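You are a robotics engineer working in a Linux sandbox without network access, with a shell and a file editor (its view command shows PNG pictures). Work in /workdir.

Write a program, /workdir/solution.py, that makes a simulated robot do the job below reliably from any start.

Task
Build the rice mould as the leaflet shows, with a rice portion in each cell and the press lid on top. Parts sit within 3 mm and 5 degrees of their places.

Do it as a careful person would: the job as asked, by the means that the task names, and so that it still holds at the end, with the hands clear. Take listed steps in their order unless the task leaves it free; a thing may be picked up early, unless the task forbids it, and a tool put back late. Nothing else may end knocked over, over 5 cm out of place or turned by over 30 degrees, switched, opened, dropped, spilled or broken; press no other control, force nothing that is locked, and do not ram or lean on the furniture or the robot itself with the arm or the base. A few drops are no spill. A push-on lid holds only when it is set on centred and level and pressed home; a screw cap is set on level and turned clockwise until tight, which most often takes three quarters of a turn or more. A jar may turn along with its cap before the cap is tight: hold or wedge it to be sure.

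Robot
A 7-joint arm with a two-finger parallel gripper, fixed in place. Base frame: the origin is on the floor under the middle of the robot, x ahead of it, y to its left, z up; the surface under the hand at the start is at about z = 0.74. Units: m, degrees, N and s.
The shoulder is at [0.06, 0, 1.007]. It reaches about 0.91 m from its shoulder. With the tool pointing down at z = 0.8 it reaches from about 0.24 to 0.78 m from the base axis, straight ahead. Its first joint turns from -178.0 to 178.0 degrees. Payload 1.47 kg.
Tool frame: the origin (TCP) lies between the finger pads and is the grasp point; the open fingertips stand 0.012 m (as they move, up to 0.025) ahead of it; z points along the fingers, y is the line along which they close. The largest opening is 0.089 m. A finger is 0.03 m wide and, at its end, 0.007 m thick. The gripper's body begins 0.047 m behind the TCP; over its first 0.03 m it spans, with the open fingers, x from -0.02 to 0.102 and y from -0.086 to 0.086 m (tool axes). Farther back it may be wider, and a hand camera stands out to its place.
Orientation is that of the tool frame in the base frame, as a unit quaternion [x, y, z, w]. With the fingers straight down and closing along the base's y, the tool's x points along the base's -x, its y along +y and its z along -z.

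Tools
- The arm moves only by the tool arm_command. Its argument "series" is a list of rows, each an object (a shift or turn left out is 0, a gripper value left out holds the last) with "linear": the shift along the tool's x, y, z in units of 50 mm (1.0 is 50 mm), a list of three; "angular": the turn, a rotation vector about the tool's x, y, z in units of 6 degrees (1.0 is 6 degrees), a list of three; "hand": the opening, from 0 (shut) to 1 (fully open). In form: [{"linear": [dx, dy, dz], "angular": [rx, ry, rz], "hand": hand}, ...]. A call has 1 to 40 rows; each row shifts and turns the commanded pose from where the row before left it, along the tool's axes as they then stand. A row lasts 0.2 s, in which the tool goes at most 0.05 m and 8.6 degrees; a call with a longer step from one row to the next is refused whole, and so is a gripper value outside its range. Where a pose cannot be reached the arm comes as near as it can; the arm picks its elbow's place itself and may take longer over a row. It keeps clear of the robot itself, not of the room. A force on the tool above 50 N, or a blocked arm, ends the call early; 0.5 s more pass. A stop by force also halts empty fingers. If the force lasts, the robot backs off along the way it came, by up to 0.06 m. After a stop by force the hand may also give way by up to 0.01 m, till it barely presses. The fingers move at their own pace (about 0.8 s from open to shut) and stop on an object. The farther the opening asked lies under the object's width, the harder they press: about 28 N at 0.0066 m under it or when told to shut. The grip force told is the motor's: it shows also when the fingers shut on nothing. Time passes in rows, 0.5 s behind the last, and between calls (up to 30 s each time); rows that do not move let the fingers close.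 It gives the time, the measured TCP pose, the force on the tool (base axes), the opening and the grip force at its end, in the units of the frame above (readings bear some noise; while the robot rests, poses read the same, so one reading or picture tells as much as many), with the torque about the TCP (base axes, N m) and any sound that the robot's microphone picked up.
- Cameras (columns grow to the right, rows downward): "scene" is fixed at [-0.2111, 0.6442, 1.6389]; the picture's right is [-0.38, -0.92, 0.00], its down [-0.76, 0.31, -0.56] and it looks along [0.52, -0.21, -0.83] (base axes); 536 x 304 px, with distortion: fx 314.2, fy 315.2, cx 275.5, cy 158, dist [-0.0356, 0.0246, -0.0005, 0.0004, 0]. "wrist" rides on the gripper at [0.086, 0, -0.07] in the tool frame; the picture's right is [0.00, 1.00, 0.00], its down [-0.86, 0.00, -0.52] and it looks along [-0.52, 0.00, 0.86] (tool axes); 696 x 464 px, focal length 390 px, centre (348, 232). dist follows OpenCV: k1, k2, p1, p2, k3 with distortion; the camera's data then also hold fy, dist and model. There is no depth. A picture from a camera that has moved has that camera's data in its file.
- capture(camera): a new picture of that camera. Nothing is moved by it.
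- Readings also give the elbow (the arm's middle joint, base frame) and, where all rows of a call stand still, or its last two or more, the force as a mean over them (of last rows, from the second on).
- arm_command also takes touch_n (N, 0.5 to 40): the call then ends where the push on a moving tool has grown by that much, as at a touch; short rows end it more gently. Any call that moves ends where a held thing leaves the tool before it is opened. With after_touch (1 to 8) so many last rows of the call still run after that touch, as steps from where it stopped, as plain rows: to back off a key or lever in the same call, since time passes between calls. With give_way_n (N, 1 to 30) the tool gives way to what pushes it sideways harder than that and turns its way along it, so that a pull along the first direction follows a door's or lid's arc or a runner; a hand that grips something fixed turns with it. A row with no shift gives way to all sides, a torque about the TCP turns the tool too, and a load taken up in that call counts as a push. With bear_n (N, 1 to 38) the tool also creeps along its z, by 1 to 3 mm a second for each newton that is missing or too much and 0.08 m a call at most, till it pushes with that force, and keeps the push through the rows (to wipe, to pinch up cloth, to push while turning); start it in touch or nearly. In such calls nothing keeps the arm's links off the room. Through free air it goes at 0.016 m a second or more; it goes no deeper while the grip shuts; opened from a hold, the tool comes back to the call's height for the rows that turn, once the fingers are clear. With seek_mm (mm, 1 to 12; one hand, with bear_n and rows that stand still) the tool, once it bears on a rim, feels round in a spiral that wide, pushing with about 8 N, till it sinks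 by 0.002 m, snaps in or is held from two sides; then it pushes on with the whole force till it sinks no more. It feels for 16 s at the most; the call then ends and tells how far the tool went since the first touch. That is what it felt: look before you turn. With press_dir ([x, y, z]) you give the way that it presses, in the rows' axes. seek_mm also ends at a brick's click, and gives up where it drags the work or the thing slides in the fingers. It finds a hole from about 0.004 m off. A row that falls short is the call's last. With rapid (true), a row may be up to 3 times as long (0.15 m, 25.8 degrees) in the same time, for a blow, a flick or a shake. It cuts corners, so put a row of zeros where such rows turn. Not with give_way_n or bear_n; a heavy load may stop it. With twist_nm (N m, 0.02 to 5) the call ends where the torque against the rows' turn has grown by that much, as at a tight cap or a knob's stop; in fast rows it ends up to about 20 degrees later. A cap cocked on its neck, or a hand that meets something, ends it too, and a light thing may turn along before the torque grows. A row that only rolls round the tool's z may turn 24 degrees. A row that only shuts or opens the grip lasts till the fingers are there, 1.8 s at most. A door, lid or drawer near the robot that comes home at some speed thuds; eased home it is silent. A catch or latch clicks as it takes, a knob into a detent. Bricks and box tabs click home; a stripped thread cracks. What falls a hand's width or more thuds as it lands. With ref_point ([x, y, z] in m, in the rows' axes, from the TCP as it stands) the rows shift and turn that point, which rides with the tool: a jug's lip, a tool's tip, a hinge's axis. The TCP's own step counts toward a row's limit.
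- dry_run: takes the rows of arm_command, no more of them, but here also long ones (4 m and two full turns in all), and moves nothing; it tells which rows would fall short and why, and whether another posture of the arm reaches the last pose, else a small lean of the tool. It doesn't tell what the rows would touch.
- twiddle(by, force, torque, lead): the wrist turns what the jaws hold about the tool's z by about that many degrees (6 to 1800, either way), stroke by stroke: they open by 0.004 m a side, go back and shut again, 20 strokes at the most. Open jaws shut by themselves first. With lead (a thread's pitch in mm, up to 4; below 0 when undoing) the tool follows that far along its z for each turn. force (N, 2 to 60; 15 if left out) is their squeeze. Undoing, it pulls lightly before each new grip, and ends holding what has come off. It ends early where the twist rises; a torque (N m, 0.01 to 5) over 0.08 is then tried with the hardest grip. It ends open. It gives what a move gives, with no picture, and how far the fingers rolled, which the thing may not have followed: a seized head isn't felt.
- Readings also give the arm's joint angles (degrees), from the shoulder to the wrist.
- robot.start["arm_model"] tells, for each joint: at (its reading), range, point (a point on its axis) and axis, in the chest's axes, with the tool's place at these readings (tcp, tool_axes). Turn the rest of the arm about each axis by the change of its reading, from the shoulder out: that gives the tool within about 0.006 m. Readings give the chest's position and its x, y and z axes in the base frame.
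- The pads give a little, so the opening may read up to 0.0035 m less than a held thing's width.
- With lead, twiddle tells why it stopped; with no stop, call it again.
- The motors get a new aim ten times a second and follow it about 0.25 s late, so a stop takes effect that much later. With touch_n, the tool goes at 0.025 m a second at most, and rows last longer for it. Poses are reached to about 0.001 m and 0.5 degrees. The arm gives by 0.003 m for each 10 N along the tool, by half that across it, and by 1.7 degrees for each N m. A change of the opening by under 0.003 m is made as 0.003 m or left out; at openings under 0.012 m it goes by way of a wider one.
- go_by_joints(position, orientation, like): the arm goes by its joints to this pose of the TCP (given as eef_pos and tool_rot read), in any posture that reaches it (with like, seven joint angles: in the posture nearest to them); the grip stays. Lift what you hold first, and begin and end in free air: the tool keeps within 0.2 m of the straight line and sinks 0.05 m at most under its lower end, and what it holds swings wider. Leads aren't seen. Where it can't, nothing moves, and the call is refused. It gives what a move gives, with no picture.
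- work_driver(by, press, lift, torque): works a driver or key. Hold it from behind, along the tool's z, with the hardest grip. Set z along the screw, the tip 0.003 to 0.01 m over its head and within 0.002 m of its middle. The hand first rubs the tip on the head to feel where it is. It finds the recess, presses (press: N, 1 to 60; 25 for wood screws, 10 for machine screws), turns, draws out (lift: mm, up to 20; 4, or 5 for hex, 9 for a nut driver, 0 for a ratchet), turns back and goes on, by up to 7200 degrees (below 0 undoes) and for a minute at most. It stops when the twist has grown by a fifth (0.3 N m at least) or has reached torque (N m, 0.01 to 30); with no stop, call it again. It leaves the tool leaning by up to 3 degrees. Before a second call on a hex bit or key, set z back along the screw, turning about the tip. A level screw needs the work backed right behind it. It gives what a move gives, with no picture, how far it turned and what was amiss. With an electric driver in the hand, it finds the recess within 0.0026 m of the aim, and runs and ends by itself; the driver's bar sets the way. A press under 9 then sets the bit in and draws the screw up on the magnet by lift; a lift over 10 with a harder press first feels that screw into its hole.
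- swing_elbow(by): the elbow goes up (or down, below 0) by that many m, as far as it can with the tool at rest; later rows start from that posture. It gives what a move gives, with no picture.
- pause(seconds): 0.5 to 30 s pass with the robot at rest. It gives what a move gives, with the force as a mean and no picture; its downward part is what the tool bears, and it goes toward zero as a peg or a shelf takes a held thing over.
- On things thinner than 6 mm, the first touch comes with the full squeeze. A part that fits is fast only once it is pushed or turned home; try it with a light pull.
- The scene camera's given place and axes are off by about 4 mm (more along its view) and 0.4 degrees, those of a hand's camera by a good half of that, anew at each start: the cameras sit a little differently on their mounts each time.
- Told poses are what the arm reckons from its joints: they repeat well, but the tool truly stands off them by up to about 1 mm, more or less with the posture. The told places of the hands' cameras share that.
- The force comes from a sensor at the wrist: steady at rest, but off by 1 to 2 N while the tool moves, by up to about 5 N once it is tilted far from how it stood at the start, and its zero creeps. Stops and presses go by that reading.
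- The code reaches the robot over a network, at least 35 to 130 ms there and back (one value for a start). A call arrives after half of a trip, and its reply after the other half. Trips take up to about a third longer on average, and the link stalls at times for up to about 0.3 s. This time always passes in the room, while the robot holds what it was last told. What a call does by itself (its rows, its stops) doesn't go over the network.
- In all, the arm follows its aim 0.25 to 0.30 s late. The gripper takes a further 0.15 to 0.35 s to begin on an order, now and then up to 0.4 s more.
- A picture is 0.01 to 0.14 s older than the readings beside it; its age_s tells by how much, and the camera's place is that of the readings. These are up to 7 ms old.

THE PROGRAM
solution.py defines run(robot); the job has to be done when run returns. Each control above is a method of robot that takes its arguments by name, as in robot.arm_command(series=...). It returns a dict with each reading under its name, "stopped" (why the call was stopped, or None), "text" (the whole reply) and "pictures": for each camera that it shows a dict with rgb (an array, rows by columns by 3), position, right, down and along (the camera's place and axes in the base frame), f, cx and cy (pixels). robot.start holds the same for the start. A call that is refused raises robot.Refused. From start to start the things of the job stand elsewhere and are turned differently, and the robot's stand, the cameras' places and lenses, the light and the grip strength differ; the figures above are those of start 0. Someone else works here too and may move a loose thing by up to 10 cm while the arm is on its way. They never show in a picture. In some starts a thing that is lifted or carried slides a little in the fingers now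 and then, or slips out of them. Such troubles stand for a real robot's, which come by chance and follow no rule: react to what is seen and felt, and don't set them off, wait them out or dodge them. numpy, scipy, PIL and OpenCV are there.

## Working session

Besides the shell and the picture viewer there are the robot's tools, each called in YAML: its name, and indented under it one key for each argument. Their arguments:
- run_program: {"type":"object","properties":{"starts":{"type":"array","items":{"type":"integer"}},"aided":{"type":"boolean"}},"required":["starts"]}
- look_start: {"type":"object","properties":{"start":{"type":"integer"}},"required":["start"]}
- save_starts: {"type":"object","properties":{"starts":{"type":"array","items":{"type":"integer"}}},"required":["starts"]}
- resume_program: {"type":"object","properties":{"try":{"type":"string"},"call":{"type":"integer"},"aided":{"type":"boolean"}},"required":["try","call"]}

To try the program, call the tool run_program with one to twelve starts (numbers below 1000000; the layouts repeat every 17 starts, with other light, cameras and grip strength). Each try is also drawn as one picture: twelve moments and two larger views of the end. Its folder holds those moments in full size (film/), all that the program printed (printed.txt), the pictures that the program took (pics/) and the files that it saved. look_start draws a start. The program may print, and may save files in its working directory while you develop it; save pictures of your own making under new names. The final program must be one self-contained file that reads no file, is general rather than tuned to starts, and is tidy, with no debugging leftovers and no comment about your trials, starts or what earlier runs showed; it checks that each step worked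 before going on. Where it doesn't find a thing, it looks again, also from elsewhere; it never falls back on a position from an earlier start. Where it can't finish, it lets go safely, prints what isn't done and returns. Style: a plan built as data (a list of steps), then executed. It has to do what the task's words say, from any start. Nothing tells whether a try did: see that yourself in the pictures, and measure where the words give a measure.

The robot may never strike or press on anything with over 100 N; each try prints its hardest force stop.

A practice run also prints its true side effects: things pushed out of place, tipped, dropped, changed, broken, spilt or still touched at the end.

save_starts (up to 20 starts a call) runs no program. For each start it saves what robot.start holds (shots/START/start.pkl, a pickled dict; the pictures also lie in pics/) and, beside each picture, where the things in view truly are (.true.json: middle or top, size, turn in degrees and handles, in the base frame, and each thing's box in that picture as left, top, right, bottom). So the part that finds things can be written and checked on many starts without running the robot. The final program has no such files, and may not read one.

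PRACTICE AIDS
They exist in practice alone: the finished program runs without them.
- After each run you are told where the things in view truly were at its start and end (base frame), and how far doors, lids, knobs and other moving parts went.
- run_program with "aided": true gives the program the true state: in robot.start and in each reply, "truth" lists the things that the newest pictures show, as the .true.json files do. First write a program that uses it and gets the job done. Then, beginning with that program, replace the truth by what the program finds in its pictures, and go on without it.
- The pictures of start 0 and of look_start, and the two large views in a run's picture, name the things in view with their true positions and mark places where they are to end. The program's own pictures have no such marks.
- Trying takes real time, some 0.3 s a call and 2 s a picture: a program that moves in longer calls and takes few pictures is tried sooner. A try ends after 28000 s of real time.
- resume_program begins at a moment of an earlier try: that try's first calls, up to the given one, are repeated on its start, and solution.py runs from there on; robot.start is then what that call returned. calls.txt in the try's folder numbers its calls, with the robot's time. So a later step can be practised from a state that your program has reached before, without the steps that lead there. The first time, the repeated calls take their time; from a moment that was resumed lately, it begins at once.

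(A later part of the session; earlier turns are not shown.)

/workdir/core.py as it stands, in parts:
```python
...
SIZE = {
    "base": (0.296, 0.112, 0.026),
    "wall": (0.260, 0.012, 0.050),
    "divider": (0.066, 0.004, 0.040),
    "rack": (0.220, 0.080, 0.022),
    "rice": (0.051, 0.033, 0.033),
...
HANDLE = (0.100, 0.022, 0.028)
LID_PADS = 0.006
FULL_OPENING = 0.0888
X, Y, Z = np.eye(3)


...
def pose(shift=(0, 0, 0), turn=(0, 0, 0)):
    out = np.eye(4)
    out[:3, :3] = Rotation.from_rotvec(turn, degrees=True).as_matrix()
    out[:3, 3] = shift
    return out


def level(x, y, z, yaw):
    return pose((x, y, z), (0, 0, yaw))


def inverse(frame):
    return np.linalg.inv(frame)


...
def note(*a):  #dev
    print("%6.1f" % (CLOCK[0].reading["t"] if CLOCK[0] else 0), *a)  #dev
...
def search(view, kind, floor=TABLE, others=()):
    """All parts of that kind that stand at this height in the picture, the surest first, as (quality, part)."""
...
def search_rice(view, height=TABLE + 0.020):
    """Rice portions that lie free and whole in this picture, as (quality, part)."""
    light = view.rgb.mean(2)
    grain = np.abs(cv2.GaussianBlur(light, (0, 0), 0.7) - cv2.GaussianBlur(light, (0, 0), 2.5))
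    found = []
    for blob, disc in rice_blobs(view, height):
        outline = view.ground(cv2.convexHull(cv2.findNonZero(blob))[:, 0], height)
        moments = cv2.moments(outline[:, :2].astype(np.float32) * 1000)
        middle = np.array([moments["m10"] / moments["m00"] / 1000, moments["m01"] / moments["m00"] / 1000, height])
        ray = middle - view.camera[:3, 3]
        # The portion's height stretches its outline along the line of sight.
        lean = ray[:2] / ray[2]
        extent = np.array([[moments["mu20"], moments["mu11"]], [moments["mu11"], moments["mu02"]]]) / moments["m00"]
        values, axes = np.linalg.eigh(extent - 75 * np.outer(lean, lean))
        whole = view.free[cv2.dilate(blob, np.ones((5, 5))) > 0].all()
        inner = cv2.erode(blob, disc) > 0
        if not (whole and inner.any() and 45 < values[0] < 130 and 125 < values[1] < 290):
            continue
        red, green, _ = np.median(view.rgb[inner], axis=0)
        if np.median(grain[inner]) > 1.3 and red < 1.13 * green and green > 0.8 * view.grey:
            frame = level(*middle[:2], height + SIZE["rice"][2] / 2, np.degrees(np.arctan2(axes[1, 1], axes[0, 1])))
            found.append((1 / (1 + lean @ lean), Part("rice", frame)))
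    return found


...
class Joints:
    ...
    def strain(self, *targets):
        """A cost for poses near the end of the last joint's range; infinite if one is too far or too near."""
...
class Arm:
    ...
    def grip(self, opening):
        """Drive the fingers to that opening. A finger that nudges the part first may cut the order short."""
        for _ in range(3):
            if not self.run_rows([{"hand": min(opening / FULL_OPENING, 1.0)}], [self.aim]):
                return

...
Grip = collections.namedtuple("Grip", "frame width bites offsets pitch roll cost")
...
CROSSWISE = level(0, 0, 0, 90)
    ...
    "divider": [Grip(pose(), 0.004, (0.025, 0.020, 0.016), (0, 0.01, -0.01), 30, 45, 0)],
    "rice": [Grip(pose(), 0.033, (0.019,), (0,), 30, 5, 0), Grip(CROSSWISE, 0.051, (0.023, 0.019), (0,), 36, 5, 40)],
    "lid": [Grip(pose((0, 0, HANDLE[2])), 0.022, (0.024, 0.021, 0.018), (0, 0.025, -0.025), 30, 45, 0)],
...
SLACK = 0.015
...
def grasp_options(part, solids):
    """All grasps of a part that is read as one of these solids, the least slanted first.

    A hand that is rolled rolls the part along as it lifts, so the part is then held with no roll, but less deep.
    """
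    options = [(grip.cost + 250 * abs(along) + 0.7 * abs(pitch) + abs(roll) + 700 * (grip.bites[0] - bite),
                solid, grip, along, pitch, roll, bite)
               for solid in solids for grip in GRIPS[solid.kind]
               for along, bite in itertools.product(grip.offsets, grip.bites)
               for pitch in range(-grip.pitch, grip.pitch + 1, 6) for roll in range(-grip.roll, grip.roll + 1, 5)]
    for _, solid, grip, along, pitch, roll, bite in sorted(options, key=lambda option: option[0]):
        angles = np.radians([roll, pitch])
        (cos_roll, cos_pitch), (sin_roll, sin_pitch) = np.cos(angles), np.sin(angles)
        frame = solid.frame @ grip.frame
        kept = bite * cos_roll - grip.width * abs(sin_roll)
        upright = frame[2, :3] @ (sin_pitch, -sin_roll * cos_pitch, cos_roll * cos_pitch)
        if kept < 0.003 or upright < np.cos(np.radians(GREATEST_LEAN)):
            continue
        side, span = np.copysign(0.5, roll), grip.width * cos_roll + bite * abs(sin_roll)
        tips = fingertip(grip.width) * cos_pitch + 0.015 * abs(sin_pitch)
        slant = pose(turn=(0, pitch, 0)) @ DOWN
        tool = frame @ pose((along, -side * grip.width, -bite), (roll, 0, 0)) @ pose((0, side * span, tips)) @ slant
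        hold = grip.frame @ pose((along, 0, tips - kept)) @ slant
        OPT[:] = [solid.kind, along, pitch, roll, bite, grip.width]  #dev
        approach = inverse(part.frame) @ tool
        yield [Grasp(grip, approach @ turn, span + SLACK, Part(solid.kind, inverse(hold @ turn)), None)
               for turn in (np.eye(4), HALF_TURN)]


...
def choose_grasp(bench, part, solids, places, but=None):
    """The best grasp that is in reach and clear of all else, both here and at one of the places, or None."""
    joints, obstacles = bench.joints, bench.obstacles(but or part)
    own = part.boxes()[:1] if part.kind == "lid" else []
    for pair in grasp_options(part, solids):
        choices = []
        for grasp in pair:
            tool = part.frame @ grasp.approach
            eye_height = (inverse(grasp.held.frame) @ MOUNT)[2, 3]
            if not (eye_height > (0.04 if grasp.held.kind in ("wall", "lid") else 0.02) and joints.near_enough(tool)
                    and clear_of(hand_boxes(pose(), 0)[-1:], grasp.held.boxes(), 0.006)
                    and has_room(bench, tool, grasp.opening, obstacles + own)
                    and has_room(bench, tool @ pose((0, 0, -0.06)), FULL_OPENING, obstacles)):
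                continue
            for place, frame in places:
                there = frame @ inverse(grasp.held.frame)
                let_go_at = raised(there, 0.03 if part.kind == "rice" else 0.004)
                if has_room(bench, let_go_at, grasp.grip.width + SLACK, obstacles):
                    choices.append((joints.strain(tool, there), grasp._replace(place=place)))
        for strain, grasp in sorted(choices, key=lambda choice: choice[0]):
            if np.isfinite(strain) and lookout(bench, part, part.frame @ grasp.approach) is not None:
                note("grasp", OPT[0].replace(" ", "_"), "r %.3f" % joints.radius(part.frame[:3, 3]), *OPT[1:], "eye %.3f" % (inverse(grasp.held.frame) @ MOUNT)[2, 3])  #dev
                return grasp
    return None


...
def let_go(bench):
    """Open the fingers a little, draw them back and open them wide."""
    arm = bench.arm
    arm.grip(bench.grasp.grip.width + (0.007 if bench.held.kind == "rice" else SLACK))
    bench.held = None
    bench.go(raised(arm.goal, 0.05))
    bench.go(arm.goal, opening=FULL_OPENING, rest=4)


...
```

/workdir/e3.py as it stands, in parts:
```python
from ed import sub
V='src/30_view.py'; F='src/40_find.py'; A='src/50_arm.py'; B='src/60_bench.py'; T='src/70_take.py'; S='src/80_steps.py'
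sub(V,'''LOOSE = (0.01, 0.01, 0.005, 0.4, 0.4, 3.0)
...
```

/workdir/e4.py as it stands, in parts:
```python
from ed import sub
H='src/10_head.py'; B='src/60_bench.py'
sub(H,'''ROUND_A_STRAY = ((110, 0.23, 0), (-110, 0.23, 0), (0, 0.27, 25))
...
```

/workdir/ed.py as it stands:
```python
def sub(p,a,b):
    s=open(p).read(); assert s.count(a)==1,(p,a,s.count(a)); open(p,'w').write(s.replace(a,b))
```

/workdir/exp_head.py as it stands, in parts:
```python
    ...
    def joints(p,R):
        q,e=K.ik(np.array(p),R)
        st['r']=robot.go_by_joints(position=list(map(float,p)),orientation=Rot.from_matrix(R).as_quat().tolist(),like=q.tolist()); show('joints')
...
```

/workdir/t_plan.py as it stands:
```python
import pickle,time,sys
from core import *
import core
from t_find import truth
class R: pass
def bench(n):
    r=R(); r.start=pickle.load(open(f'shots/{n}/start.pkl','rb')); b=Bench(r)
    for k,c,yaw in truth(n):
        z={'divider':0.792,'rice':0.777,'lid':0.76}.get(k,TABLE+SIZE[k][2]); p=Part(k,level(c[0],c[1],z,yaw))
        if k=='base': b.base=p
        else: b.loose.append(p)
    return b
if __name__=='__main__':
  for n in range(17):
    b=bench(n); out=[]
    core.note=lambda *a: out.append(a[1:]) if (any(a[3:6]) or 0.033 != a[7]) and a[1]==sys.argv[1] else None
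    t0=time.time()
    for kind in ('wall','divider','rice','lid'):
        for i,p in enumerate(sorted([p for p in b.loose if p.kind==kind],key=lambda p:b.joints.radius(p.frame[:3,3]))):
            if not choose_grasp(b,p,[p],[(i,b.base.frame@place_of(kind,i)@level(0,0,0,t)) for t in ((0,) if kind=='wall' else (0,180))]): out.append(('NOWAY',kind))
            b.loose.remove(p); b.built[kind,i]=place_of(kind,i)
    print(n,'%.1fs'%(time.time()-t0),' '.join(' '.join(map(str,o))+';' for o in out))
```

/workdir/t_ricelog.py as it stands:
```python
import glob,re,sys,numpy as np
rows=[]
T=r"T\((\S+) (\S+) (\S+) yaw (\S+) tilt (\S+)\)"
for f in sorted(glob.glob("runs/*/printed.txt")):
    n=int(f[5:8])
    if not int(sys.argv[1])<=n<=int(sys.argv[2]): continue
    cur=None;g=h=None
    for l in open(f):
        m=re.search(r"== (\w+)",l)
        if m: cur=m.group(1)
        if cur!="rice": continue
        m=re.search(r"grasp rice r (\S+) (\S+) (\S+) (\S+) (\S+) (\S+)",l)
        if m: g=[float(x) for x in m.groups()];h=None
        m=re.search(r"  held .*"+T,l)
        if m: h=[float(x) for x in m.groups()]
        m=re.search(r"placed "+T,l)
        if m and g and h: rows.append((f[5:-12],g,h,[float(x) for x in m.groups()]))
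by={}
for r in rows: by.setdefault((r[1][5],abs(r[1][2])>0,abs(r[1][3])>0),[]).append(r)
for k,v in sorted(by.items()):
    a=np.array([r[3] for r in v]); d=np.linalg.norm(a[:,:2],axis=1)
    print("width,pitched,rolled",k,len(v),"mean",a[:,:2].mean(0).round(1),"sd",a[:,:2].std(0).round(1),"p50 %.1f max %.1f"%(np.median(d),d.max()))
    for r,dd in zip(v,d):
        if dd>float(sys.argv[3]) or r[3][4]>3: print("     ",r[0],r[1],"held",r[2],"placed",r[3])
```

```bash
cd /workdir && python - <<'E'
from ed import sub
sub('src/70_take.py','''"rice": [Grip(pose(), 0.033, (0.019,), (0,), 30, 5, 0), Grip(CROSSWISE, 0.051, (0.023, 0.019), (0,), 36, 5, 40)],''','''"rice": [Grip(pose(), 0.033, (0.019,), (0,), 30, 0, 0), Grip(CROSSWISE, 0.051, (0.023, 0.019), (0,), 36, 0, 40)],''')
sub('src/70_take.py','''            for place, frame in places:
''','''            # A rice portion is measured best from high above it.
            bonus = 1000 * eye_height if part.kind == "rice" else 0
            for place, frame in places:
''')
sub('src/70_take.py','choices.append((joints.strain(tool, there), grasp._replace(place=place)))','choices.append((joints.strain(tool, there) - bonus, grasp._replace(place=place)))')
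E
sh mk.sh; OMP_NUM_THREADS=1 python t_plan.py rice; cp core.py solution.py
```

```text
0 0.4s rice r 0.724 0 -6 0 0.019 0.033 eye 0.086; rice r 0.734 0 -12 0 0.019 0.033 eye 0.095;
1 0.5s rice r 0.633 0 -6 0 0.019 0.033 eye 0.086;
2 0.5s 
3 0.4s 
4 0.4s 
5 0.5s 
6 0.7s 
7 0.4s 
8 0.4s 
9 0.7s 
10 0.5s rice r 0.742 0 -12 0 0.019 0.033 eye 0.095; rice r 0.757 0 -18 0 0.019 0.033 eye 0.102;
11 0.5s rice r 0.747 0 -12 0 0.019 0.033 eye 0.095;
12 0.5s 
13 0.5s 
14 0.5s 
15 0.5s 
16 0.4s 
```

run_program:
  starts: [44,10,163,180,170,153,11,146]
  aided: true

```text
start 44: the program ran to its end; ended at 471 s after 326 calls; force stops 0; side effects: none; picture: runs/048_start44/film.png
truly, at the start (base frame, m): mould base middle [0.526, -0.09, 0.753], turned -50.0 degrees; slotted wall middle [0.766, 0.162, 0.765], turned -93.0 degrees; slotted wall middle [0.718, 0.193, 0.765], turned 88.0 degrees; divider middle [0.512, 0.285, 0.772], turned -61.0 degrees; divider middle [0.53, 0.253, 0.772], turned -61.0 degrees; divider middle [0.548, 0.222, 0.772], turned -61.0 degrees; divider middle [0.565, 0.19, 0.772], turned -61.0 degrees; divider middle [0.583, 0.159, 0.772], turned -61.0 degrees; divider middle [0.601, 0.128, 0.772], turned -61.0 degrees; rice portion middle [0.555, -0.38, 0.76], turned -74.0 degrees; rice portion middle [0.575, -0.448, 0.76], turned -74.0 degrees; rice portion middle [0.594, -0.515, 0.76], turned -74.0 degrees; rice portion middle [0.644, -0.391, 0.76], turned -74.0 degrees; rice portion middle [0.663, -0.458, 0.76], turned -74.0 degrees; press lid middle [0.815, -0.126, 0.764], turned -101.0 degrees; red tray middle [0.614, -0.436, 0.745], turned -74.0 degrees
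truly, at the end (base frame, m): mould base middle [0.526, -0.09, 0.753], turned -50.0 degrees; slotted wall middle [0.499, -0.114, 0.781], turned 130.0 degrees; slotted wall middle [0.554, -0.068, 0.781], turned -50.0 degrees; divider middle [0.452, -0.003, 0.786], turned -50.0 degrees; press lid middle [0.525, -0.092, 0.824], turned 130.0 degrees; divider rack middle [0.555, 0.208, 0.751], turned -61.0 degrees; red tray middle [0.614, -0.436, 0.745], turned -74.0 degrees

start 10: the program ran to its end; ended at 499 s after 326 calls; force stops 0; side effects: none; picture: runs/048_start10/film.png
truly, at the start (base frame, m): mould base middle [0.526, -0.09, 0.753], turned -50.0 degrees; slotted wall middle [0.766, 0.162, 0.765], turned -93.0 degrees; slotted wall middle [0.718, 0.193, 0.765], turned 88.0 degrees; divider middle [0.512, 0.285, 0.772], turned -61.0 degrees; divider middle [0.53, 0.253, 0.772], turned -61.0 degrees; divider middle [0.548, 0.222, 0.772], turned -61.0 degrees; divider middle [0.565, 0.19, 0.772], turned -61.0 degrees; divider middle [0.583, 0.159, 0.772], turned -61.0 degrees; divider middle [0.601, 0.128, 0.772], turned -61.0 degrees; rice portion middle [0.555, -0.38, 0.76], turned -74.0 degrees; rice portion middle [0.575, -0.448, 0.76], turned -74.0 degrees; rice portion middle [0.594, -0.515, 0.76], turned -74.0 degrees; rice portion middle [0.644, -0.391, 0.76], turned -74.0 degrees; rice portion middle [0.663, -0.458, 0.76], turned -74.0 degrees; press lid middle [0.815, -0.126, 0.764], turned -101.0 degrees; divider rack middle [0.556, 0.206, 0.751], turned -61.0 degrees
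truly, at the end (base frame, m): mould base middle [0.526, -0.09, 0.753], turned -50.0 degrees; slotted wall middle [0.5, -0.113, 0.781], turned 130.0 degrees; slotted wall middle [0.554, -0.068, 0.781], turned -50.0 degrees; press lid middle [0.526, -0.091, 0.824], turned 130.0 degrees; divider rack middle [0.556, 0.207, 0.751], turned -60.0 degrees; red tray middle [0.614, -0.436, 0.745], turned -74.0 degrees

start 163: the program ran to its end; ended at 506 s after 320 calls; force stops 0; side effects: none; picture: runs/048_start163/film.png
truly, at the start (base frame, m): mould base middle [0.526, -0.09, 0.753], turned -50.0 degrees; slotted wall middle [0.766, 0.162, 0.765], turned -93.0 degrees; slotted wall middle [0.718, 0.193, 0.765], turned 88.0 degrees; divider middle [0.512, 0.285, 0.772], turned -61.0 degrees; divider middle [0.53, 0.253, 0.772], turned -61.0 degrees; divider middle [0.548, 0.222, 0.772], turned -61.0 degrees; divider middle [0.565, 0.19, 0.772], turned -61.0 degrees; divider middle [0.583, 0.159, 0.772], turned -61.0 degrees; divider middle [0.601, 0.128, 0.772], turned -61.0 degrees; rice portion middle [0.555, -0.38, 0.76], turned -74.0 degrees; rice portion middle [0.575, -0.448, 0.76], turned -74.0 degrees; rice portion middle [0.594, -0.515, 0.76], turned -74.0 degrees; rice portion middle [0.644, -0.391, 0.76], turned -74.0 degrees; rice portion middle [0.663, -0.458, 0.76], turned -74.0 degrees; press lid middle [0.815, -0.126, 0.764], turned -101.0 degrees; divider rack middle [0.556, 0.206, 0.751], turned -61.0 degrees
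truly, at the end (base frame, m): mould base middle [0.526, -0.09, 0.753], turned -50.0 degrees; slotted wall middle [0.499, -0.114, 0.781], turned 130.0 degrees; slotted wall middle [0.553, -0.069, 0.781], turned -50.0 degrees; press lid middle [0.526, -0.092, 0.824], turned 130.0 degrees; divider rack middle [0.556, 0.207, 0.751], turned -61.0 degrees; red tray middle [0.614, -0.436, 0.745], turned -74.0 degrees

start 180: the program ran to its end; ended at 505 s after 326 calls; force stops 0; side effects: none; picture: runs/048_start180/film.png
truly, at the start (base frame, m): mould base middle [0.526, -0.09, 0.753], turned -50.0 degrees; slotted wall middle [0.766, 0.162, 0.765], turned -93.0 degrees; slotted wall middle [0.718, 0.193, 0.765], turned 88.0 degrees; divider middle [0.512, 0.285, 0.772], turned -61.0 degrees; divider middle [0.53, 0.253, 0.772], turned -61.0 degrees; divider middle [0.548, 0.222, 0.772], turned -61.0 degrees; divider middle [0.565, 0.19, 0.772], turned -61.0 degrees; divider middle [0.583, 0.159, 0.772], turned -61.0 degrees; divider middle [0.601, 0.128, 0.772], turned -61.0 degrees; rice portion middle [0.555, -0.38, 0.76], turned -74.0 degrees; rice portion middle [0.575, -0.448, 0.76], turned -74.0 degrees; rice portion middle [0.594, -0.515, 0.76], turned -74.0 degrees; rice portion middle [0.644, -0.391, 0.76], turned -74.0 degrees; rice portion middle [0.663, -0.458, 0.76], turned -74.0 degrees; press lid middle [0.815, -0.126, 0.764], turned -101.0 degrees; divider rack middle [0.556, 0.206, 0.751], turned -61.0 degrees
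truly, at the end (base frame, m): mould base middle [0.526, -0.09, 0.753], turned -50.0 degrees; slotted wall middle [0.5, -0.114, 0.781], turned 130.0 degrees; slotted wall middle [0.553, -0.068, 0.781], turned -50.0 degrees; press lid middle [0.526, -0.091, 0.824], turned 130.0 degrees; divider rack middle [0.555, 0.207, 0.751], turned -60.0 degrees; red tray middle [0.614, -0.436, 0.745], turned -74.0 degrees

start 170: the program ran to its end; ended at 478 s after 319 calls; force stops 0; side effects: none; picture: runs/048_start170/film.png
truly, at the start (base frame, m): mould base middle [0.352, 0.315, 0.753], turned -56.0 degrees; slotted wall middle [0.33, 0.713, 0.765], turned -55.0 degrees; slotted wall middle [0.261, 0.631, 0.765], turned 149.0 degrees; divider middle [0.121, 0.64, 0.772], turned -46.0 degrees; divider middle [0.146, 0.614, 0.772], turned -46.0 degrees; divider middle [0.171, 0.588, 0.772], turned -46.0 degrees; divider middle [0.196, 0.562, 0.772], turned -46.0 degrees; divider middle [0.221, 0.536, 0.772], turned -46.0 degrees; divider middle [0.246, 0.51, 0.772], turned -46.0 degrees; rice portion middle [0.645, 0.139, 0.76], turned -18.0 degrees; rice portion middle [0.711, 0.118, 0.76], turned -18.0 degrees; rice portion middle [0.778, 0.096, 0.76], turned -18.0 degrees; rice portion middle [0.703, 0.206, 0.76], turned -18.0 degrees; rice portion middle [0.77, 0.185, 0.76], turned -18.0 degrees; press lid middle [0.536, 0.483, 0.764], turned 118.0 degrees; divider rack middle [0.183, 0.575, 0.751], turned -46.0 degrees
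truly, at the end (base frame, m): mould base middle [0.352, 0.315, 0.753], turned -56.0 degrees; slotted wall middle [0.382, 0.334, 0.781], turned -56.0 degrees; slotted wall middle [0.324, 0.295, 0.781], turned 124.0 degrees; divider middle [0.417, 0.22, 0.786], turned -56.0 degrees; press lid middle [0.354, 0.316, 0.824], turned 124.0 degrees; divider rack middle [0.183, 0.575, 0.751], turned -46.0 degrees

start 153: the program ran to its end; ended at 504 s after 340 calls; force stops 0; side effects: none; picture: runs/048_start153/film.png
truly, at the start (base frame, m): mould base middle [0.353, 0.315, 0.753], turned -56.0 degrees; slotted wall middle [0.33, 0.713, 0.765], turned -55.0 degrees; slotted wall middle [0.261, 0.631, 0.765], turned 149.0 degrees; divider middle [0.121, 0.64, 0.772], turned -46.0 degrees; divider middle [0.146, 0.614, 0.772], turned -46.0 degrees; divider middle [0.171, 0.588, 0.772], turned -46.0 degrees; divider middle [0.196, 0.562, 0.772], turned -46.0 degrees; divider middle [0.221, 0.536, 0.772], turned -46.0 degrees; divider middle [0.246, 0.51, 0.772], turned -46.0 degrees; rice portion middle [0.645, 0.139, 0.76], turned -18.0 degrees; rice portion middle [0.711, 0.117, 0.76], turned -18.0 degrees; rice portion middle [0.778, 0.096, 0.76], turned -18.0 degrees; rice portion middle [0.703, 0.206, 0.76], turned -18.0 degrees; rice portion middle [0.77, 0.185, 0.76], turned -18.0 degrees; press lid middle [0.536, 0.483, 0.764], turned 118.0 degrees; divider rack middle [0.183, 0.575, 0.751], turned -46.0 degrees
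truly, at the end (base frame, m): mould base middle [0.353, 0.315, 0.753], turned -56.0 degrees; slotted wall middle [0.382, 0.334, 0.781], turned -56.0 degrees; slotted wall middle [0.324, 0.295, 0.781], turned 124.0 degrees; divider middle [0.417, 0.22, 0.786], turned -56.0 degrees; press lid middle [0.353, 0.315, 0.824], turned 124.0 degrees; divider rack middle [0.185, 0.573, 0.751], turned -47.0 degrees

start 11: the program ran to its end; ended at 506 s after 330 calls; force stops 0; side effects: none; picture: runs/048_start11/film.png
truly, at the start (base frame, m): mould base middle [0.487, -0.025, 0.753], turned -175.0 degrees; slotted wall middle [0.708, 0.245, 0.765], turned -85.0 degrees; slotted wall middle [0.654, 0.198, 0.765], turned 85.0 degrees; divider middle [0.554, 0.3, 0.772], turned -107.0 degrees; divider middle [0.544, 0.266, 0.772], turned -107.0 degrees; divider middle [0.533, 0.231, 0.772], turned -107.0 degrees; divider middle [0.523, 0.197, 0.772], turned -107.0 degrees; divider middle [0.513, 0.162, 0.772], turned -107.0 degrees; divider middle [0.503, 0.128, 0.772], turned -107.0 degrees; rice portion middle [0.588, -0.328, 0.76], turned -92.0 degrees; rice portion middle [0.586, -0.398, 0.76], turned -92.0 degrees; rice portion middle [0.584, -0.468, 0.76], turned -92.0 degrees; rice portion middle [0.669, -0.365, 0.76], turned -92.0 degrees; rice portion middle [0.667, -0.435, 0.76], turned -92.0 degrees; press lid middle [0.751, -0.095, 0.764], turned -111.0 degrees; divider rack middle [0.528, 0.214, 0.751], turned -107.0 degrees
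truly, at the end (base frame, m): mould base middle [0.487, -0.025, 0.753], turned -175.0 degrees; slotted wall middle [0.49, -0.06, 0.781], turned -175.0 degrees; press lid middle [0.488, -0.025, 0.824], turned -175.0 degrees; divider rack middle [0.528, 0.214, 0.751], turned -106.0 degrees; red tray middle [0.627, -0.399, 0.745], turned -92.0 degrees

start 146: the program ran to its end; ended at 504 s after 350 calls; force stops 0; side effects: none; picture: runs/048_start146/film.png
truly, at the start (base frame, m): mould base middle [0.526, -0.09, 0.753], turned -50.0 degrees; slotted wall middle [0.766, 0.162, 0.765], turned -93.0 degrees; slotted wall middle [0.718, 0.193, 0.765], turned 88.0 degrees; divider middle [0.512, 0.285, 0.772], turned -61.0 degrees; divider middle [0.53, 0.253, 0.772], turned -61.0 degrees; divider middle [0.548, 0.222, 0.772], turned -61.0 degrees; divider middle [0.565, 0.19, 0.772], turned -61.0 degrees; divider middle [0.583, 0.159, 0.772], turned -61.0 degrees; divider middle [0.601, 0.128, 0.772], turned -61.0 degrees; rice portion middle [0.555, -0.38, 0.76], turned -74.0 degrees; rice portion middle [0.575, -0.448, 0.76], turned -74.0 degrees; rice portion middle [0.594, -0.515, 0.76], turned -74.0 degrees; rice portion middle [0.644, -0.391, 0.76], turned -74.0 degrees; rice portion middle [0.663, -0.458, 0.76], turned -74.0 degrees; press lid middle [0.815, -0.126, 0.764], turned -101.0 degrees; divider rack middle [0.556, 0.206, 0.751], turned -61.0 degrees
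truly, at the end (base frame, m): mould base middle [0.526, -0.09, 0.753], turned -50.0 degrees; slotted wall middle [0.5, -0.113, 0.781], turned 130.0 degrees; slotted wall middle [0.553, -0.068, 0.781], turned -50.0 degrees; press lid middle [0.526, -0.092, 0.824], turned 130.0 degrees; divider rack middle [0.556, 0.207, 0.751], turned -61.0 degrees; red tray middle [0.614, -0.436, 0.745], turned -74.0 degrees
```

```bash
cd /workdir && python t_ricelog.py 48 48 1.6; grep -H -E "TROUBLE|Not done" runs/048_*/printed.txt | cut -c1-150; grep -h "grasp rice" runs/048_*/printed.txt | awk '$7!=0 || $10!=0.033' | cut -c1-100
```

```text
width,pitched,rolled (0.033, False, False) 23 mean [0. 0.] sd [1.  0.6] p50 0.8 max 2.2
      048_start153 [0.601, 0.0, 0.0, 0.0, 0.019, 0.033] held [-2.0, -1.1, -4.2, 0.0, 0.0] placed [2.0, 0.4, -0.5, -1.0, 0.0]
      048_start180 [0.629, 0.0, 0.0, 0.0, 0.019, 0.033] held [-1.2, -0.7, 1.1, 0.0, 0.0] placed [-2.2, -0.2, -0.5, 0.0, 0.0]
      048_start180 [0.687, 0.0, 0.0, 0.0, 0.019, 0.033] held [-0.8, -0.4, 0.6, 0.0, 0.0] placed [-1.8, -0.4, -0.5, 0.0, 0.0]
      048_start44 [0.626, 0.0, 0.0, 0.0, 0.019, 0.033] held [-1.1, 0.6, -0.2, 0.0, 0.0] placed [-1.3, 1.2, -0.5, -1.0, 0.0]
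width,pitched,rolled (0.033, True, False) 16 mean [-0.3  0.8] sd [1.5 1.5] p50 1.9 max 3.9
      048_start10 [0.747, 0.0, 24.0, 0.0, 0.019, 0.033] held [1.7, -0.7, -0.0, -0.0, 0.0] placed [0.1, 2.5, -0.5, 6.0, 0.0]
      048_start10 [0.763, 0.0, 30.0, 0.0, 0.019, 0.033] held [1.8, -1.6, 0.6, -4.0, 2.0] placed [-2.5, 1.3, -0.5, 5.0, 0.0]
      048_start146 [0.746, 0.0, 24.0, 0.0, 0.019, 0.033] held [0.8, -0.7, 0.2, 1.0, 1.0] placed [1.2, -3.7, -0.5, 1.0, 0.0]
      048_start146 [0.761, 0.0, 24.0, 0.0, 0.019, 0.033] held [0.1, -0.2, -0.1, -4.0, 0.0] placed [-1.9, -0.1, -0.5, 5.0, 0.0]
      048_start153 [0.724, 0.0, -12.0, 0.0, 0.019, 0.033] held [-1.8, -0.7, -4.2, 0.0, 2.0] placed [1.3, 1.2, -0.5, 0.0, 0.0]
      048_start163 [0.76, 0.0, 24.0, 0.0, 0.019, 0.033] held [0.3, -0.3, -0.3, -4.0, 0.0] placed [-2.4, 1.9, -0.5, 6.0, 0.0]
      048_start170 [0.738, 0.0, -12.0, 0.0, 0.019, 0.033] held [-1.3, 0.7, -0.0, 0.0, 0.0] placed [1.7, 0.8, -0.5, 1.0, 0.0]
      048_start180 [0.747, 0.0, 24.0, 0.0, 0.019, 0.033] held [-0.0, -0.8, 0.6, -2.0, 0.0] placed [-3.0, 1.8, -0.5, 5.0, 0.0]
      048_start180 [0.763, 0.0, 24.0, 0.0, 0.019, 0.033] held [0.2, -1.1, -0.4, -3.0, 1.0] placed [-2.5, 1.9, -0.5, 8.0, 0.0]
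      048_start44 [0.743, 0.0, 18.0, 0.0, 0.019, 0.033] held [1.1, 0.8, 0.1, 0.0, 1.0] placed [0.4, 1.6, -0.5, 0.0, 0.0]
      048_start44 [0.76, 0.0, 24.0, 0.0, 0.019, 0.033] held [0.1, 0.7, -0.2, -1.0, 0.0] placed [-0.6, 2.6, -0.5, 1.0, 0.0]
width,pitched,rolled (0.051, False, False) 1 mean [-0.6 -1. ] sd [0. 0.] p50 1.2 max 1.2
      048_start146 [0.65, 0.0, 0.0, 0.0, 0.023, 0.051] held [-0.9, -0.6, -0.5, -3.0, 90.0] placed [-0.6, -1.0, -0.5, -13.0, 90.0]
runs/048_start146/printed.txt: 312.8 TROUBLE a move was stopped: stopped in row 2: the held thing left the tool; th
runs/048_start153/printed.txt: 307.8 TROUBLE the divider does not go in
 394.9 grasp rice r 0.747 0 24 0 0.019 0.033 eye 0.109
 423.4 grasp rice r 0.763 0 30 0 0.019 0.033 eye 0.114
 395.1 grasp rice r 0.714 0 6 0 0.019 0.033 eye 0.086
 425.2 grasp rice r 0.751 0 12 0 0.019 0.033 eye 0.095
 343.2 grasp rice r 0.746 0 24 0 0.019 0.033 eye 0.109
 368.0 grasp rice r 0.650 0 0 0 0.023 0.051 eye 0.070
 430.6 grasp rice r 0.761 0 24 0 0.019 0.033 eye 0.109
 402.0 grasp rice r 0.724 0 -12 0 0.019 0.033 eye 0.095
 430.1 grasp rice r 0.735 0 -12 0 0.019 0.033 eye 0.095
 396.7 grasp rice r 0.744 0 18 0 0.019 0.033 eye 0.102
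 425.6 grasp rice r 0.760 0 24 0 0.019 0.033 eye 0.109
 374.5 grasp rice r 0.728 0 -12 0 0.019 0.033 eye 0.095
 403.0 grasp rice r 0.738 0 -12 0 0.019 0.033 eye 0.095
 397.6 grasp rice r 0.747 0 24 0 0.019 0.033 eye 0.109
 425.2 grasp rice r 0.763 0 24 0 0.019 0.033 eye 0.109
 371.2 grasp rice r 0.743 0 18 0 0.019 0.033 eye 0.102
 396.7 grasp rice r 0.760 0 24 0 0.019 0.033 eye 0.109
```

```bash
cd /workdir && python - <<'E'
import glob,re,numpy as np,collections
T=r"T\((\S+) (\S+) (\S+) yaw (\S+) tilt (\S+)\)"
by=collections.defaultdict(list)
for f in sorted(glob.glob("runs/0[34]*/printed.txt")):
    st=int(re.search(r"start(\d+)",f).group(1)); g=None
    for l in open(f):
        m=re.search(r"grasp rice r (\S+) (\S+) (\S+) (\S+) (\S+) (\S+)",l)
        if m: g=[float(x) for x in m.groups()]
        m=re.search(r"confirm rice .*"+T,l)
        if m and g and g[5]==0.033 and int(f[5:8])!=45: by[st%17,abs(g[2])>=18].append([float(x) for x in m.groups()])
for k,v in sorted(by.items()):
    a=np.array(v); print(k,len(v),a.mean(0).round(1),a.std(0).round(1))
E
grep -E "grasp rice|confirm rice|  grip|inhand|  held|placed" runs/048_start180/printed.txt | tail -13 | cut -c1-160
```

```text
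(0, False) 16 [-0.7  1.3  0.  -2.4  0. ] [1.  0.6 0.  0.5 0. ]
(3, False) 3 [ 1.1 -1.7  0.  -3.   0. ] [0.2 0.1 0.  0.  0. ]
(5, False) 3 [ 0.8 -0.8  0.  -1.3  0. ] [0.5 0.  0.  0.5 0. ]
(6, False) 1 [ 0.2 -0.4  0.  -2.   0. ] [0. 0. 0. 0. 0.]
(8, False) 10 [-0.3 -1.   0.  -2.2  0. ] [0.5 0.4 0.  0.6 0. ]
(10, False) 20 [-0.2 -1.1  0.  -3.3  0. ] [0.7 0.7 0.  0.8 0. ]
(10, True) 10 [ 1.4 -1.1  0.  -4.2  0. ] [0.6 0.7 0.  0.7 0. ]
(11, False) 5 [ 0.5 -0.8  0.  -2.6  0. ] [0.5 0.3 0.  1.  0. ]
(12, False) 8 [-1.1 -0.2  0.  -2.9  0. ] [0.8 0.5 0.  0.8 0. ]
 418.0   inhand 0.0324 4.9 T(0.4 -0.8 0.6 yaw -2 tilt 0)
 418.0   held [0.41 0.00 0.00 | 0.00 -0.00 0.00] T(-0.0 -0.8 0.6 yaw -2 tilt 0)
 425.2   placed T(-3.0 1.8 -0.5 yaw 5 tilt 0)
 425.2 grasp rice r 0.763 0 24 0 0.019 0.033 eye 0.109
 433.0   confirm rice [3.82 -1.75 0.00 | 0.00 0.00 -0.84] T(1.5 -1.9 0.0 yaw -4 tilt 0)
 439.6   grip 0.0328 5.9 [0.5, -0.2, 1.1] [-0.12 -0.18 -0.49 | -0.47 -0.04 0.07]
 450.1   inhand 0.0324 5.5 T(0.4 -1.1 -0.4 yaw -3 tilt 1)
 450.1   held [0.21 -0.00 0.00 | 0.00 0.00 -0.00] T(0.2 -1.1 -0.4 yaw -3 tilt 1)
 457.3   placed T(-2.5 1.9 -0.5 yaw 8 tilt 0)
 469.4   grip 0.022 28.1 [-3.4, 0.6, 6.6] [0.05 1.21 -5.20 | 0.23 -0.01 -0.30]
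 477.5   inhand 0.022 27.8 T(0.3 0.5 1.1 yaw 0 tilt 0)
 477.5   held [-0.02 0.26 0.73 | 0.01 -0.34 0.40] T(0.3 0.2 0.4 yaw -0 tilt 0)
 503.5   placed T(1.7 -0.1 0.0 yaw -0 tilt 0)
```

```bash
cd /workdir && python - <<'E'
from ed import sub
sub('src/70_take.py','''"rice": [Grip(pose(), 0.033, (0.019,), (0,), 30, 0, 0), Grip(CROSSWISE, 0.051, (0.023, 0.019), (0,), 36, 0, 40)],''','''"rice": [Grip(pose(), 0.033, (0.019,), (0,), 30, 10, 0), Grip(CROSSWISE, 0.051, (0.023, 0.019), (0,), 36, 0, 40)],''')
sub('src/70_take.py','''        hold = grip.frame @ pose((along, 0, tips - kept)) @ slant
''','''        rolled_along = grip.frame @ pose((along, 0, tips - kept)) @ slant
        hold = inverse(solid.frame) @ tool if solid.kind == "rice" else rolled_along
''')
sub('src/70_take.py','''    A hand that is rolled rolls the part along as it lifts, so the part is then held with no roll, but less deep.
''','''    A hand that is rolled rolls a hard part along as it lifts, so the part is then held with no roll, but less deep.
''')
sub('src/40_find.py','''            frame = level(*middle[:2], height + SIZE["rice"][2] / 2, np.degrees(np.arctan2(axes[1, 1], axes[0, 1])))
''','''            yaw = np.degrees(np.arctan2(axes[1, 1], axes[0, 1])) - RICE_SKEW
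            frame = level(*middle[:2], height + SIZE["rice"][2] / 2, yaw)
''')
sub('src/10_head.py','''LID_PADS = 0.006
''','''LID_PADS = 0.006
# A portion's lumpy outline lies askew to its length by this much.
RICE_SKEW = 2.7
''')
E
sh mk.sh; OMP_NUM_THREADS=1 python t_plan.py rice; cp core.py solution.py
```

```text
0 0.4s rice r 0.724 0 -6 0 0.019 0.033 eye 0.086; rice r 0.734 0 0 -5 0.019 0.033 eye 0.077;
1 0.5s rice r 0.633 0 -6 0 0.019 0.033 eye 0.086;
2 0.5s 
3 0.4s 
4 0.4s 
5 0.5s 
6 0.7s 
7 0.4s 
8 0.4s 
9 0.7s 
10 0.5s rice r 0.742 0 -12 0 0.019 0.033 eye 0.095; rice r 0.757 0 -18 0 0.019 0.033 eye 0.102;
11 0.4s rice r 0.747 0 -12 0 0.019 0.033 eye 0.095;
12 0.4s 
13 0.4s 
14 0.4s 
15 0.5s 
16 0.4s 
```

run_program:
  starts: [44,10,163,180,170,146]
  aided: true

```text
start 44: the program ran to its end; ended at 460 s after 318 calls; force stops 0; side effects: none; picture: runs/049_start44/film.png
truly, at the start (base frame, m): mould base middle [0.526, -0.09, 0.753], turned -50.0 degrees; slotted wall middle [0.766, 0.162, 0.765], turned -93.0 degrees; slotted wall middle [0.718, 0.193, 0.765], turned 88.0 degrees; divider middle [0.512, 0.285, 0.772], turned -61.0 degrees; divider middle [0.53, 0.253, 0.772], turned -61.0 degrees; divider middle [0.548, 0.222, 0.772], turned -61.0 degrees; divider middle [0.565, 0.19, 0.772], turned -61.0 degrees; divider middle [0.583, 0.159, 0.772], turned -61.0 degrees; divider middle [0.601, 0.128, 0.772], turned -61.0 degrees; rice portion middle [0.555, -0.38, 0.76], turned -74.0 degrees; rice portion middle [0.575, -0.448, 0.76], turned -74.0 degrees; rice portion middle [0.594, -0.515, 0.76], turned -74.0 degrees; rice portion middle [0.644, -0.391, 0.76], turned -74.0 degrees; rice portion middle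 [0.663, -0.458, 0.76], turned -74.0 degrees; press lid middle [0.815, -0.126, 0.764], turned -101.0 degrees; red tray middle [0.614, -0.436, 0.745], turned -74.0 degrees
truly, at the end (base frame, m): mould base middle [0.526, -0.09, 0.753], turned -50.0 degrees; slotted wall middle [0.5, -0.113, 0.781], turned 130.0 degrees; slotted wall middle [0.554, -0.068, 0.781], turned -50.0 degrees; divider middle [0.452, -0.003, 0.786], turned -50.0 degrees; press lid middle [0.525, -0.091, 0.824], turned 130.0 degrees; divider rack middle [0.557, 0.206, 0.751], turned -61.0 degrees; red tray middle [0.614, -0.436, 0.745], turned -74.0 degrees

start 10: the program ran to its end; ended at 503 s after 329 calls; force stops 0; side effects: none; picture: runs/049_start10/film.png
truly, at the start (base frame, m): mould base middle [0.526, -0.09, 0.753], turned -50.0 degrees; slotted wall middle [0.766, 0.162, 0.765], turned -93.0 degrees; slotted wall middle [0.718, 0.193, 0.765], turned 88.0 degrees; divider middle [0.512, 0.285, 0.772], turned -61.0 degrees; divider middle [0.53, 0.253, 0.772], turned -61.0 degrees; divider middle [0.548, 0.222, 0.772], turned -61.0 degrees; divider middle [0.565, 0.19, 0.772], turned -61.0 degrees; divider middle [0.583, 0.159, 0.772], turned -61.0 degrees; divider middle [0.601, 0.128, 0.772], turned -61.0 degrees; rice portion middle [0.555, -0.38, 0.76], turned -74.0 degrees; rice portion middle [0.575, -0.448, 0.76], turned -74.0 degrees; rice portion middle [0.594, -0.515, 0.76], turned -74.0 degrees; rice portion middle [0.644, -0.391, 0.76], turned -74.0 degrees; rice portion middle [0.663, -0.458, 0.76], turned -74.0 degrees; press lid middle [0.815, -0.126, 0.764], turned -101.0 degrees; divider rack middle [0.556, 0.206, 0.751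], turned -61.0 degrees
truly, at the end (base frame, m): mould base middle [0.526, -0.09, 0.753], turned -50.0 degrees; slotted wall middle [0.5, -0.114, 0.781], turned 130.0 degrees; slotted wall middle [0.554, -0.068, 0.781], turned -50.0 degrees; press lid middle [0.526, -0.091, 0.824], turned 130.0 degrees; divider rack middle [0.557, 0.205, 0.751], turned -61.0 degrees; red tray middle [0.614, -0.436, 0.745], turned -74.0 degrees

start 163: the program ran to its end; ended at 512 s after 326 calls; force stops 0; side effects: none; picture: runs/049_start163/film.png
truly, at the start (base frame, m): mould base middle [0.526, -0.09, 0.753], turned -50.0 degrees; slotted wall middle [0.766, 0.162, 0.765], turned -93.0 degrees; slotted wall middle [0.718, 0.193, 0.765], turned 88.0 degrees; divider middle [0.512, 0.285, 0.772], turned -61.0 degrees; divider middle [0.53, 0.253, 0.772], turned -61.0 degrees; divider middle [0.548, 0.222, 0.772], turned -61.0 degrees; divider middle [0.565, 0.19, 0.772], turned -61.0 degrees; divider middle [0.583, 0.159, 0.772], turned -61.0 degrees; divider middle [0.601, 0.128, 0.772], turned -61.0 degrees; rice portion middle [0.555, -0.38, 0.76], turned -74.0 degrees; rice portion middle [0.575, -0.448, 0.76], turned -74.0 degrees; rice portion middle [0.594, -0.515, 0.76], turned -74.0 degrees; rice portion middle [0.644, -0.391, 0.76], turned -74.0 degrees; rice portion middle [0.663, -0.458, 0.76], turned -74.0 degrees; press lid middle [0.815, -0.126, 0.764], turned -101.0 degrees; divider rack middle [0.556, 0.206, 0.751], turned -61.0 degrees
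truly, at the end (base frame, m): mould base middle [0.526, -0.09, 0.753], turned -50.0 degrees; slotted wall middle [0.499, -0.114, 0.781], turned 130.0 degrees; slotted wall middle [0.554, -0.068, 0.781], turned -50.0 degrees; press lid middle [0.525, -0.092, 0.824], turned 130.0 degrees; divider rack middle [0.557, 0.206, 0.751], turned -61.0 degrees; red tray middle [0.614, -0.436, 0.745], turned -74.0 degrees

start 180: the program ran to its end; ended at 504 s after 332 calls; force stops 0; side effects: none; picture: runs/049_start180/film.png
truly, at the start (base frame, m): mould base middle [0.526, -0.09, 0.753], turned -50.0 degrees; slotted wall middle [0.766, 0.162, 0.765], turned -93.0 degrees; slotted wall middle [0.718, 0.193, 0.765], turned 88.0 degrees; divider middle [0.512, 0.285, 0.772], turned -61.0 degrees; divider middle [0.53, 0.253, 0.772], turned -61.0 degrees; divider middle [0.548, 0.222, 0.772], turned -61.0 degrees; divider middle [0.565, 0.19, 0.772], turned -61.0 degrees; divider middle [0.583, 0.159, 0.772], turned -61.0 degrees; divider middle [0.601, 0.128, 0.772], turned -61.0 degrees; rice portion middle [0.555, -0.38, 0.76], turned -74.0 degrees; rice portion middle [0.575, -0.448, 0.76], turned -74.0 degrees; rice portion middle [0.594, -0.515, 0.76], turned -74.0 degrees; rice portion middle [0.644, -0.391, 0.76], turned -74.0 degrees; rice portion middle [0.663, -0.458, 0.76], turned -74.0 degrees; press lid middle [0.815, -0.126, 0.764], turned -101.0 degrees; divider rack middle [0.556, 0.206, 0.751], turned -61.0 degrees
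truly, at the end (base frame, m): mould base middle [0.526, -0.09, 0.753], turned -50.0 degrees; slotted wall middle [0.5, -0.113, 0.781], turned 130.0 degrees; slotted wall middle [0.553, -0.068, 0.781], turned -50.0 degrees; press lid middle [0.526, -0.091, 0.824], turned 130.0 degrees; divider rack middle [0.557, 0.206, 0.751], turned -60.0 degrees; red tray middle [0.614, -0.436, 0.745], turned -74.0 degrees

start 170: the program ran to its end; ended at 507 s after 335 calls; force stops 0; side effects: none; picture: runs/049_start170/film.png
truly, at the start (base frame, m): mould base middle [0.352, 0.315, 0.753], turned -56.0 degrees; slotted wall middle [0.33, 0.713, 0.765], turned -55.0 degrees; slotted wall middle [0.261, 0.631, 0.765], turned 149.0 degrees; divider middle [0.121, 0.64, 0.772], turned -46.0 degrees; divider middle [0.146, 0.614, 0.772], turned -46.0 degrees; divider middle [0.171, 0.588, 0.772], turned -46.0 degrees; divider middle [0.196, 0.562, 0.772], turned -46.0 degrees; divider middle [0.221, 0.536, 0.772], turned -46.0 degrees; divider middle [0.246, 0.51, 0.772], turned -46.0 degrees; rice portion middle [0.645, 0.139, 0.76], turned -18.0 degrees; rice portion middle [0.711, 0.118, 0.76], turned -18.0 degrees; rice portion middle [0.778, 0.096, 0.76], turned -18.0 degrees; rice portion middle [0.703, 0.206, 0.76], turned -18.0 degrees; rice portion middle [0.77, 0.185, 0.76], turned -18.0 degrees; press lid middle [0.536, 0.483, 0.764], turned 118.0 degrees; divider rack middle [0.183, 0.575, 0.751], turned -46.0 degrees
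truly, at the end (base frame, m): mould base middle [0.352, 0.315, 0.753], turned -56.0 degrees; slotted wall middle [0.382, 0.334, 0.781], turned -56.0 degrees; slotted wall middle [0.324, 0.295, 0.781], turned 124.0 degrees; divider middle [0.417, 0.219, 0.786], turned -56.0 degrees; press lid middle [0.353, 0.315, 0.824], turned 123.0 degrees; divider rack middle [0.184, 0.574, 0.751], turned -46.0 degrees

start 146: the program ran to its end; ended at 481 s after 333 calls; force stops 0; side effects: none; picture: runs/049_start146/film.png
truly, at the start (base frame, m): mould base middle [0.526, -0.09, 0.753], turned -50.0 degrees; slotted wall middle [0.766, 0.162, 0.765], turned -93.0 degrees; slotted wall middle [0.718, 0.193, 0.765], turned 88.0 degrees; divider middle [0.512, 0.285, 0.772], turned -61.0 degrees; divider middle [0.53, 0.253, 0.772], turned -61.0 degrees; divider middle [0.548, 0.222, 0.772], turned -61.0 degrees; divider middle [0.565, 0.19, 0.772], turned -61.0 degrees; divider middle [0.583, 0.159, 0.772], turned -61.0 degrees; divider middle [0.601, 0.128, 0.772], turned -61.0 degrees; rice portion middle [0.555, -0.38, 0.76], turned -74.0 degrees; rice portion middle [0.575, -0.448, 0.76], turned -74.0 degrees; rice portion middle [0.594, -0.515, 0.76], turned -74.0 degrees; rice portion middle [0.644, -0.391, 0.76], turned -74.0 degrees; rice portion middle [0.663, -0.458, 0.76], turned -74.0 degrees; press lid middle [0.815, -0.126, 0.764], turned -101.0 degrees; divider rack middle [0.556, 0.206, 0.751], turned -61.0 degrees
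truly, at the end (base frame, m): mould base middle [0.526, -0.09, 0.753], turned -50.0 degrees; slotted wall middle [0.499, -0.114, 0.781], turned 130.0 degrees; slotted wall middle [0.553, -0.068, 0.781], turned -50.0 degrees; press lid middle [0.526, -0.091, 0.824], turned -50.0 degrees; divider rack middle [0.556, 0.207, 0.751], turned -61.0 degrees; red tray middle [0.614, -0.436, 0.745], turned -74.0 degrees
```

```bash
cd /workdir && python t_ricelog.py 49 49 1.3; grep -H -E "TROUBLE|Not done" runs/049_*/printed.txt | cut -c1-150
```

```text
width,pitched,rolled (0.033, False, False) 18 mean [-0.2 -0.3] sd [1.3 0.8] p50 1.2 max 3.5
      049_start10 [0.686, 0.0, 0.0, 0.0, 0.019, 0.033] held [1.3, -0.1, 0.2, -0.0, 0.0] placed [2.2, -1.8, -0.5, 1.0, 0.0]
      049_start10 [0.707, 0.0, 0.0, 0.0, 0.019, 0.033] held [1.6, -0.4, 0.4, -0.0, 0.0] placed [1.8, 0.2, -0.5, 1.0, 0.0]
      049_start146 [0.685, 0.0, 0.0, 0.0, 0.019, 0.033] held [-0.1, -0.8, 0.8, 0.0, 0.0] placed [-1.2, -1.1, -0.5, 1.0, 0.0]
      049_start146 [0.706, 0.0, 0.0, 0.0, 0.019, 0.033] held [2.8, -0.7, -8.3, 0.0, 3.0] placed [-3.5, -0.1, -0.5, -1.0, 0.0]
      049_start170 [0.604, 0.0, 0.0, 0.0, 0.019, 0.033] held [-0.7, 0.6, 1.0, 0.0, 0.0] placed [1.3, -2.0, -0.5, -1.0, 0.0]
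      049_start180 [0.686, 0.0, 0.0, 0.0, 0.019, 0.033] held [-0.8, -0.8, 0.1, -0.0, 0.0] placed [-1.0, -0.9, -0.5, -0.0, 0.0]
      049_start44 [0.626, 0.0, 0.0, 0.0, 0.019, 0.033] held [-1.6, 0.1, 0.4, -0.0, 0.0] placed [-1.5, 0.8, -0.5, -0.0, 0.0]
      049_start44 [0.684, 0.0, 0.0, 0.0, 0.019, 0.033] held [-2.2, 0.5, 1.7, -0.0, 0.0] placed [-1.6, -0.2, -0.5, -1.0, 0.0]
width,pitched,rolled (0.033, False, True) 1 mean [1.1 3.3] sd [0. 0.] p50 3.5 max 3.5
      049_start170 [0.728, 0.0, 0.0, -5.0, 0.019, 0.033] held [-1.1, -0.6, 0.4, 0.0, 0.0] placed [1.1, 3.3, -0.5, 0.0, 0.0]
width,pitched,rolled (0.033, True, True) 10 mean [1.5 4.2] sd [1.2 1.2] p50 4.9 max 6.0
      049_start10 [0.746, 0.0, 6.0, 5.0, 0.019, 0.033] held [0.7, -0.3, 0.5, -0.0, 0.0] placed [2.7, 3.5, -0.5, 1.0, 0.0]
      049_start10 [0.762, 0.0, 12.0, 5.0, 0.019, 0.033] held [2.1, -0.2, -0.4, -0.0, 0.0] placed [3.4, 4.2, 0.5, -0.0, 4.0]
      049_start146 [0.761, 0.0, 12.0, 5.0, 0.019, 0.033] held [0.6, 0.1, -0.1, -0.0, 0.0] placed [2.0, 4.9, -0.5, 0.0, 0.0]
      049_start163 [0.745, 0.0, 6.0, 5.0, 0.019, 0.033] held [0.1, 0.6, 0.9, 0.0, 0.0] placed [0.7, 4.1, -0.5, 1.0, 0.0]
      049_start163 [0.761, 0.0, 12.0, 5.0, 0.019, 0.033] held [-0.4, 0.7, -0.3, -0.0, 0.0] placed [2.2, 5.6, -0.5, 1.0, 0.0]
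      049_start180 [0.747, 0.0, 6.0, 5.0, 0.019, 0.033] held [-0.9, -0.4, 0.8, 0.0, 0.0] placed [0.8, 4.4, -0.5, 1.0, 0.0]
      049_start180 [0.762, 0.0, 12.0, 5.0, 0.019, 0.033] held [0.1, -0.4, 0.6, 1.0, 0.0] placed [2.4, 4.4, -0.5, -0.0, 0.0]
      049_start44 [0.744, 0.0, 6.0, 5.0, 0.019, 0.033] held [-0.8, 0.6, 0.8, 1.0, 0.0] placed [-0.5, 4.7, -0.5, 1.0, 0.0]
      049_start44 [0.76, 0.0, 12.0, 5.0, 0.019, 0.033] held [-0.4, 0.1, -0.2, 1.0, 0.0] placed [1.6, 5.2, -0.5, -1.0, 0.0]
runs/049_start146/printed.txt: 427.5 TROUBLE a move was stopped: stopped in row 1: the held thing left the tool; th
runs/049_start170/printed.txt: 424.6 TROUBLE the rice is not in the fingers
runs/049_start180/printed.txt: 315.1 TROUBLE a move was stopped: the held thing left the tool; the commanded pose i
runs/049_start180/printed.txt: 439.4 TROUBLE the lid is not in the fingers
```

```bash
cd /workdir && python - <<'E'
from ed import sub
sub('src/70_take.py','''    """Open the fingers a little, draw them back and open them wide."""
    arm = bench.arm
    arm.grip(bench.grasp.grip.width + (0.007 if bench.held.kind == "rice" else SLACK))
''','''    """Open the fingers a little, draw them back and open them wide. Rice is eased out, so that it falls straight."""
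    arm = bench.arm
    for slack in (0.001, 0.0045) if bench.held.kind == "rice" else (SLACK,):
        arm.grip(bench.grasp.grip.width + slack)
        note("  let go", arm.opening, arm.reading["grasp_force"], arm.reading["wrist_force"])  #dev
''')
E
sh mk.sh; cp core.py solution.py
```

```text
(no output)
```

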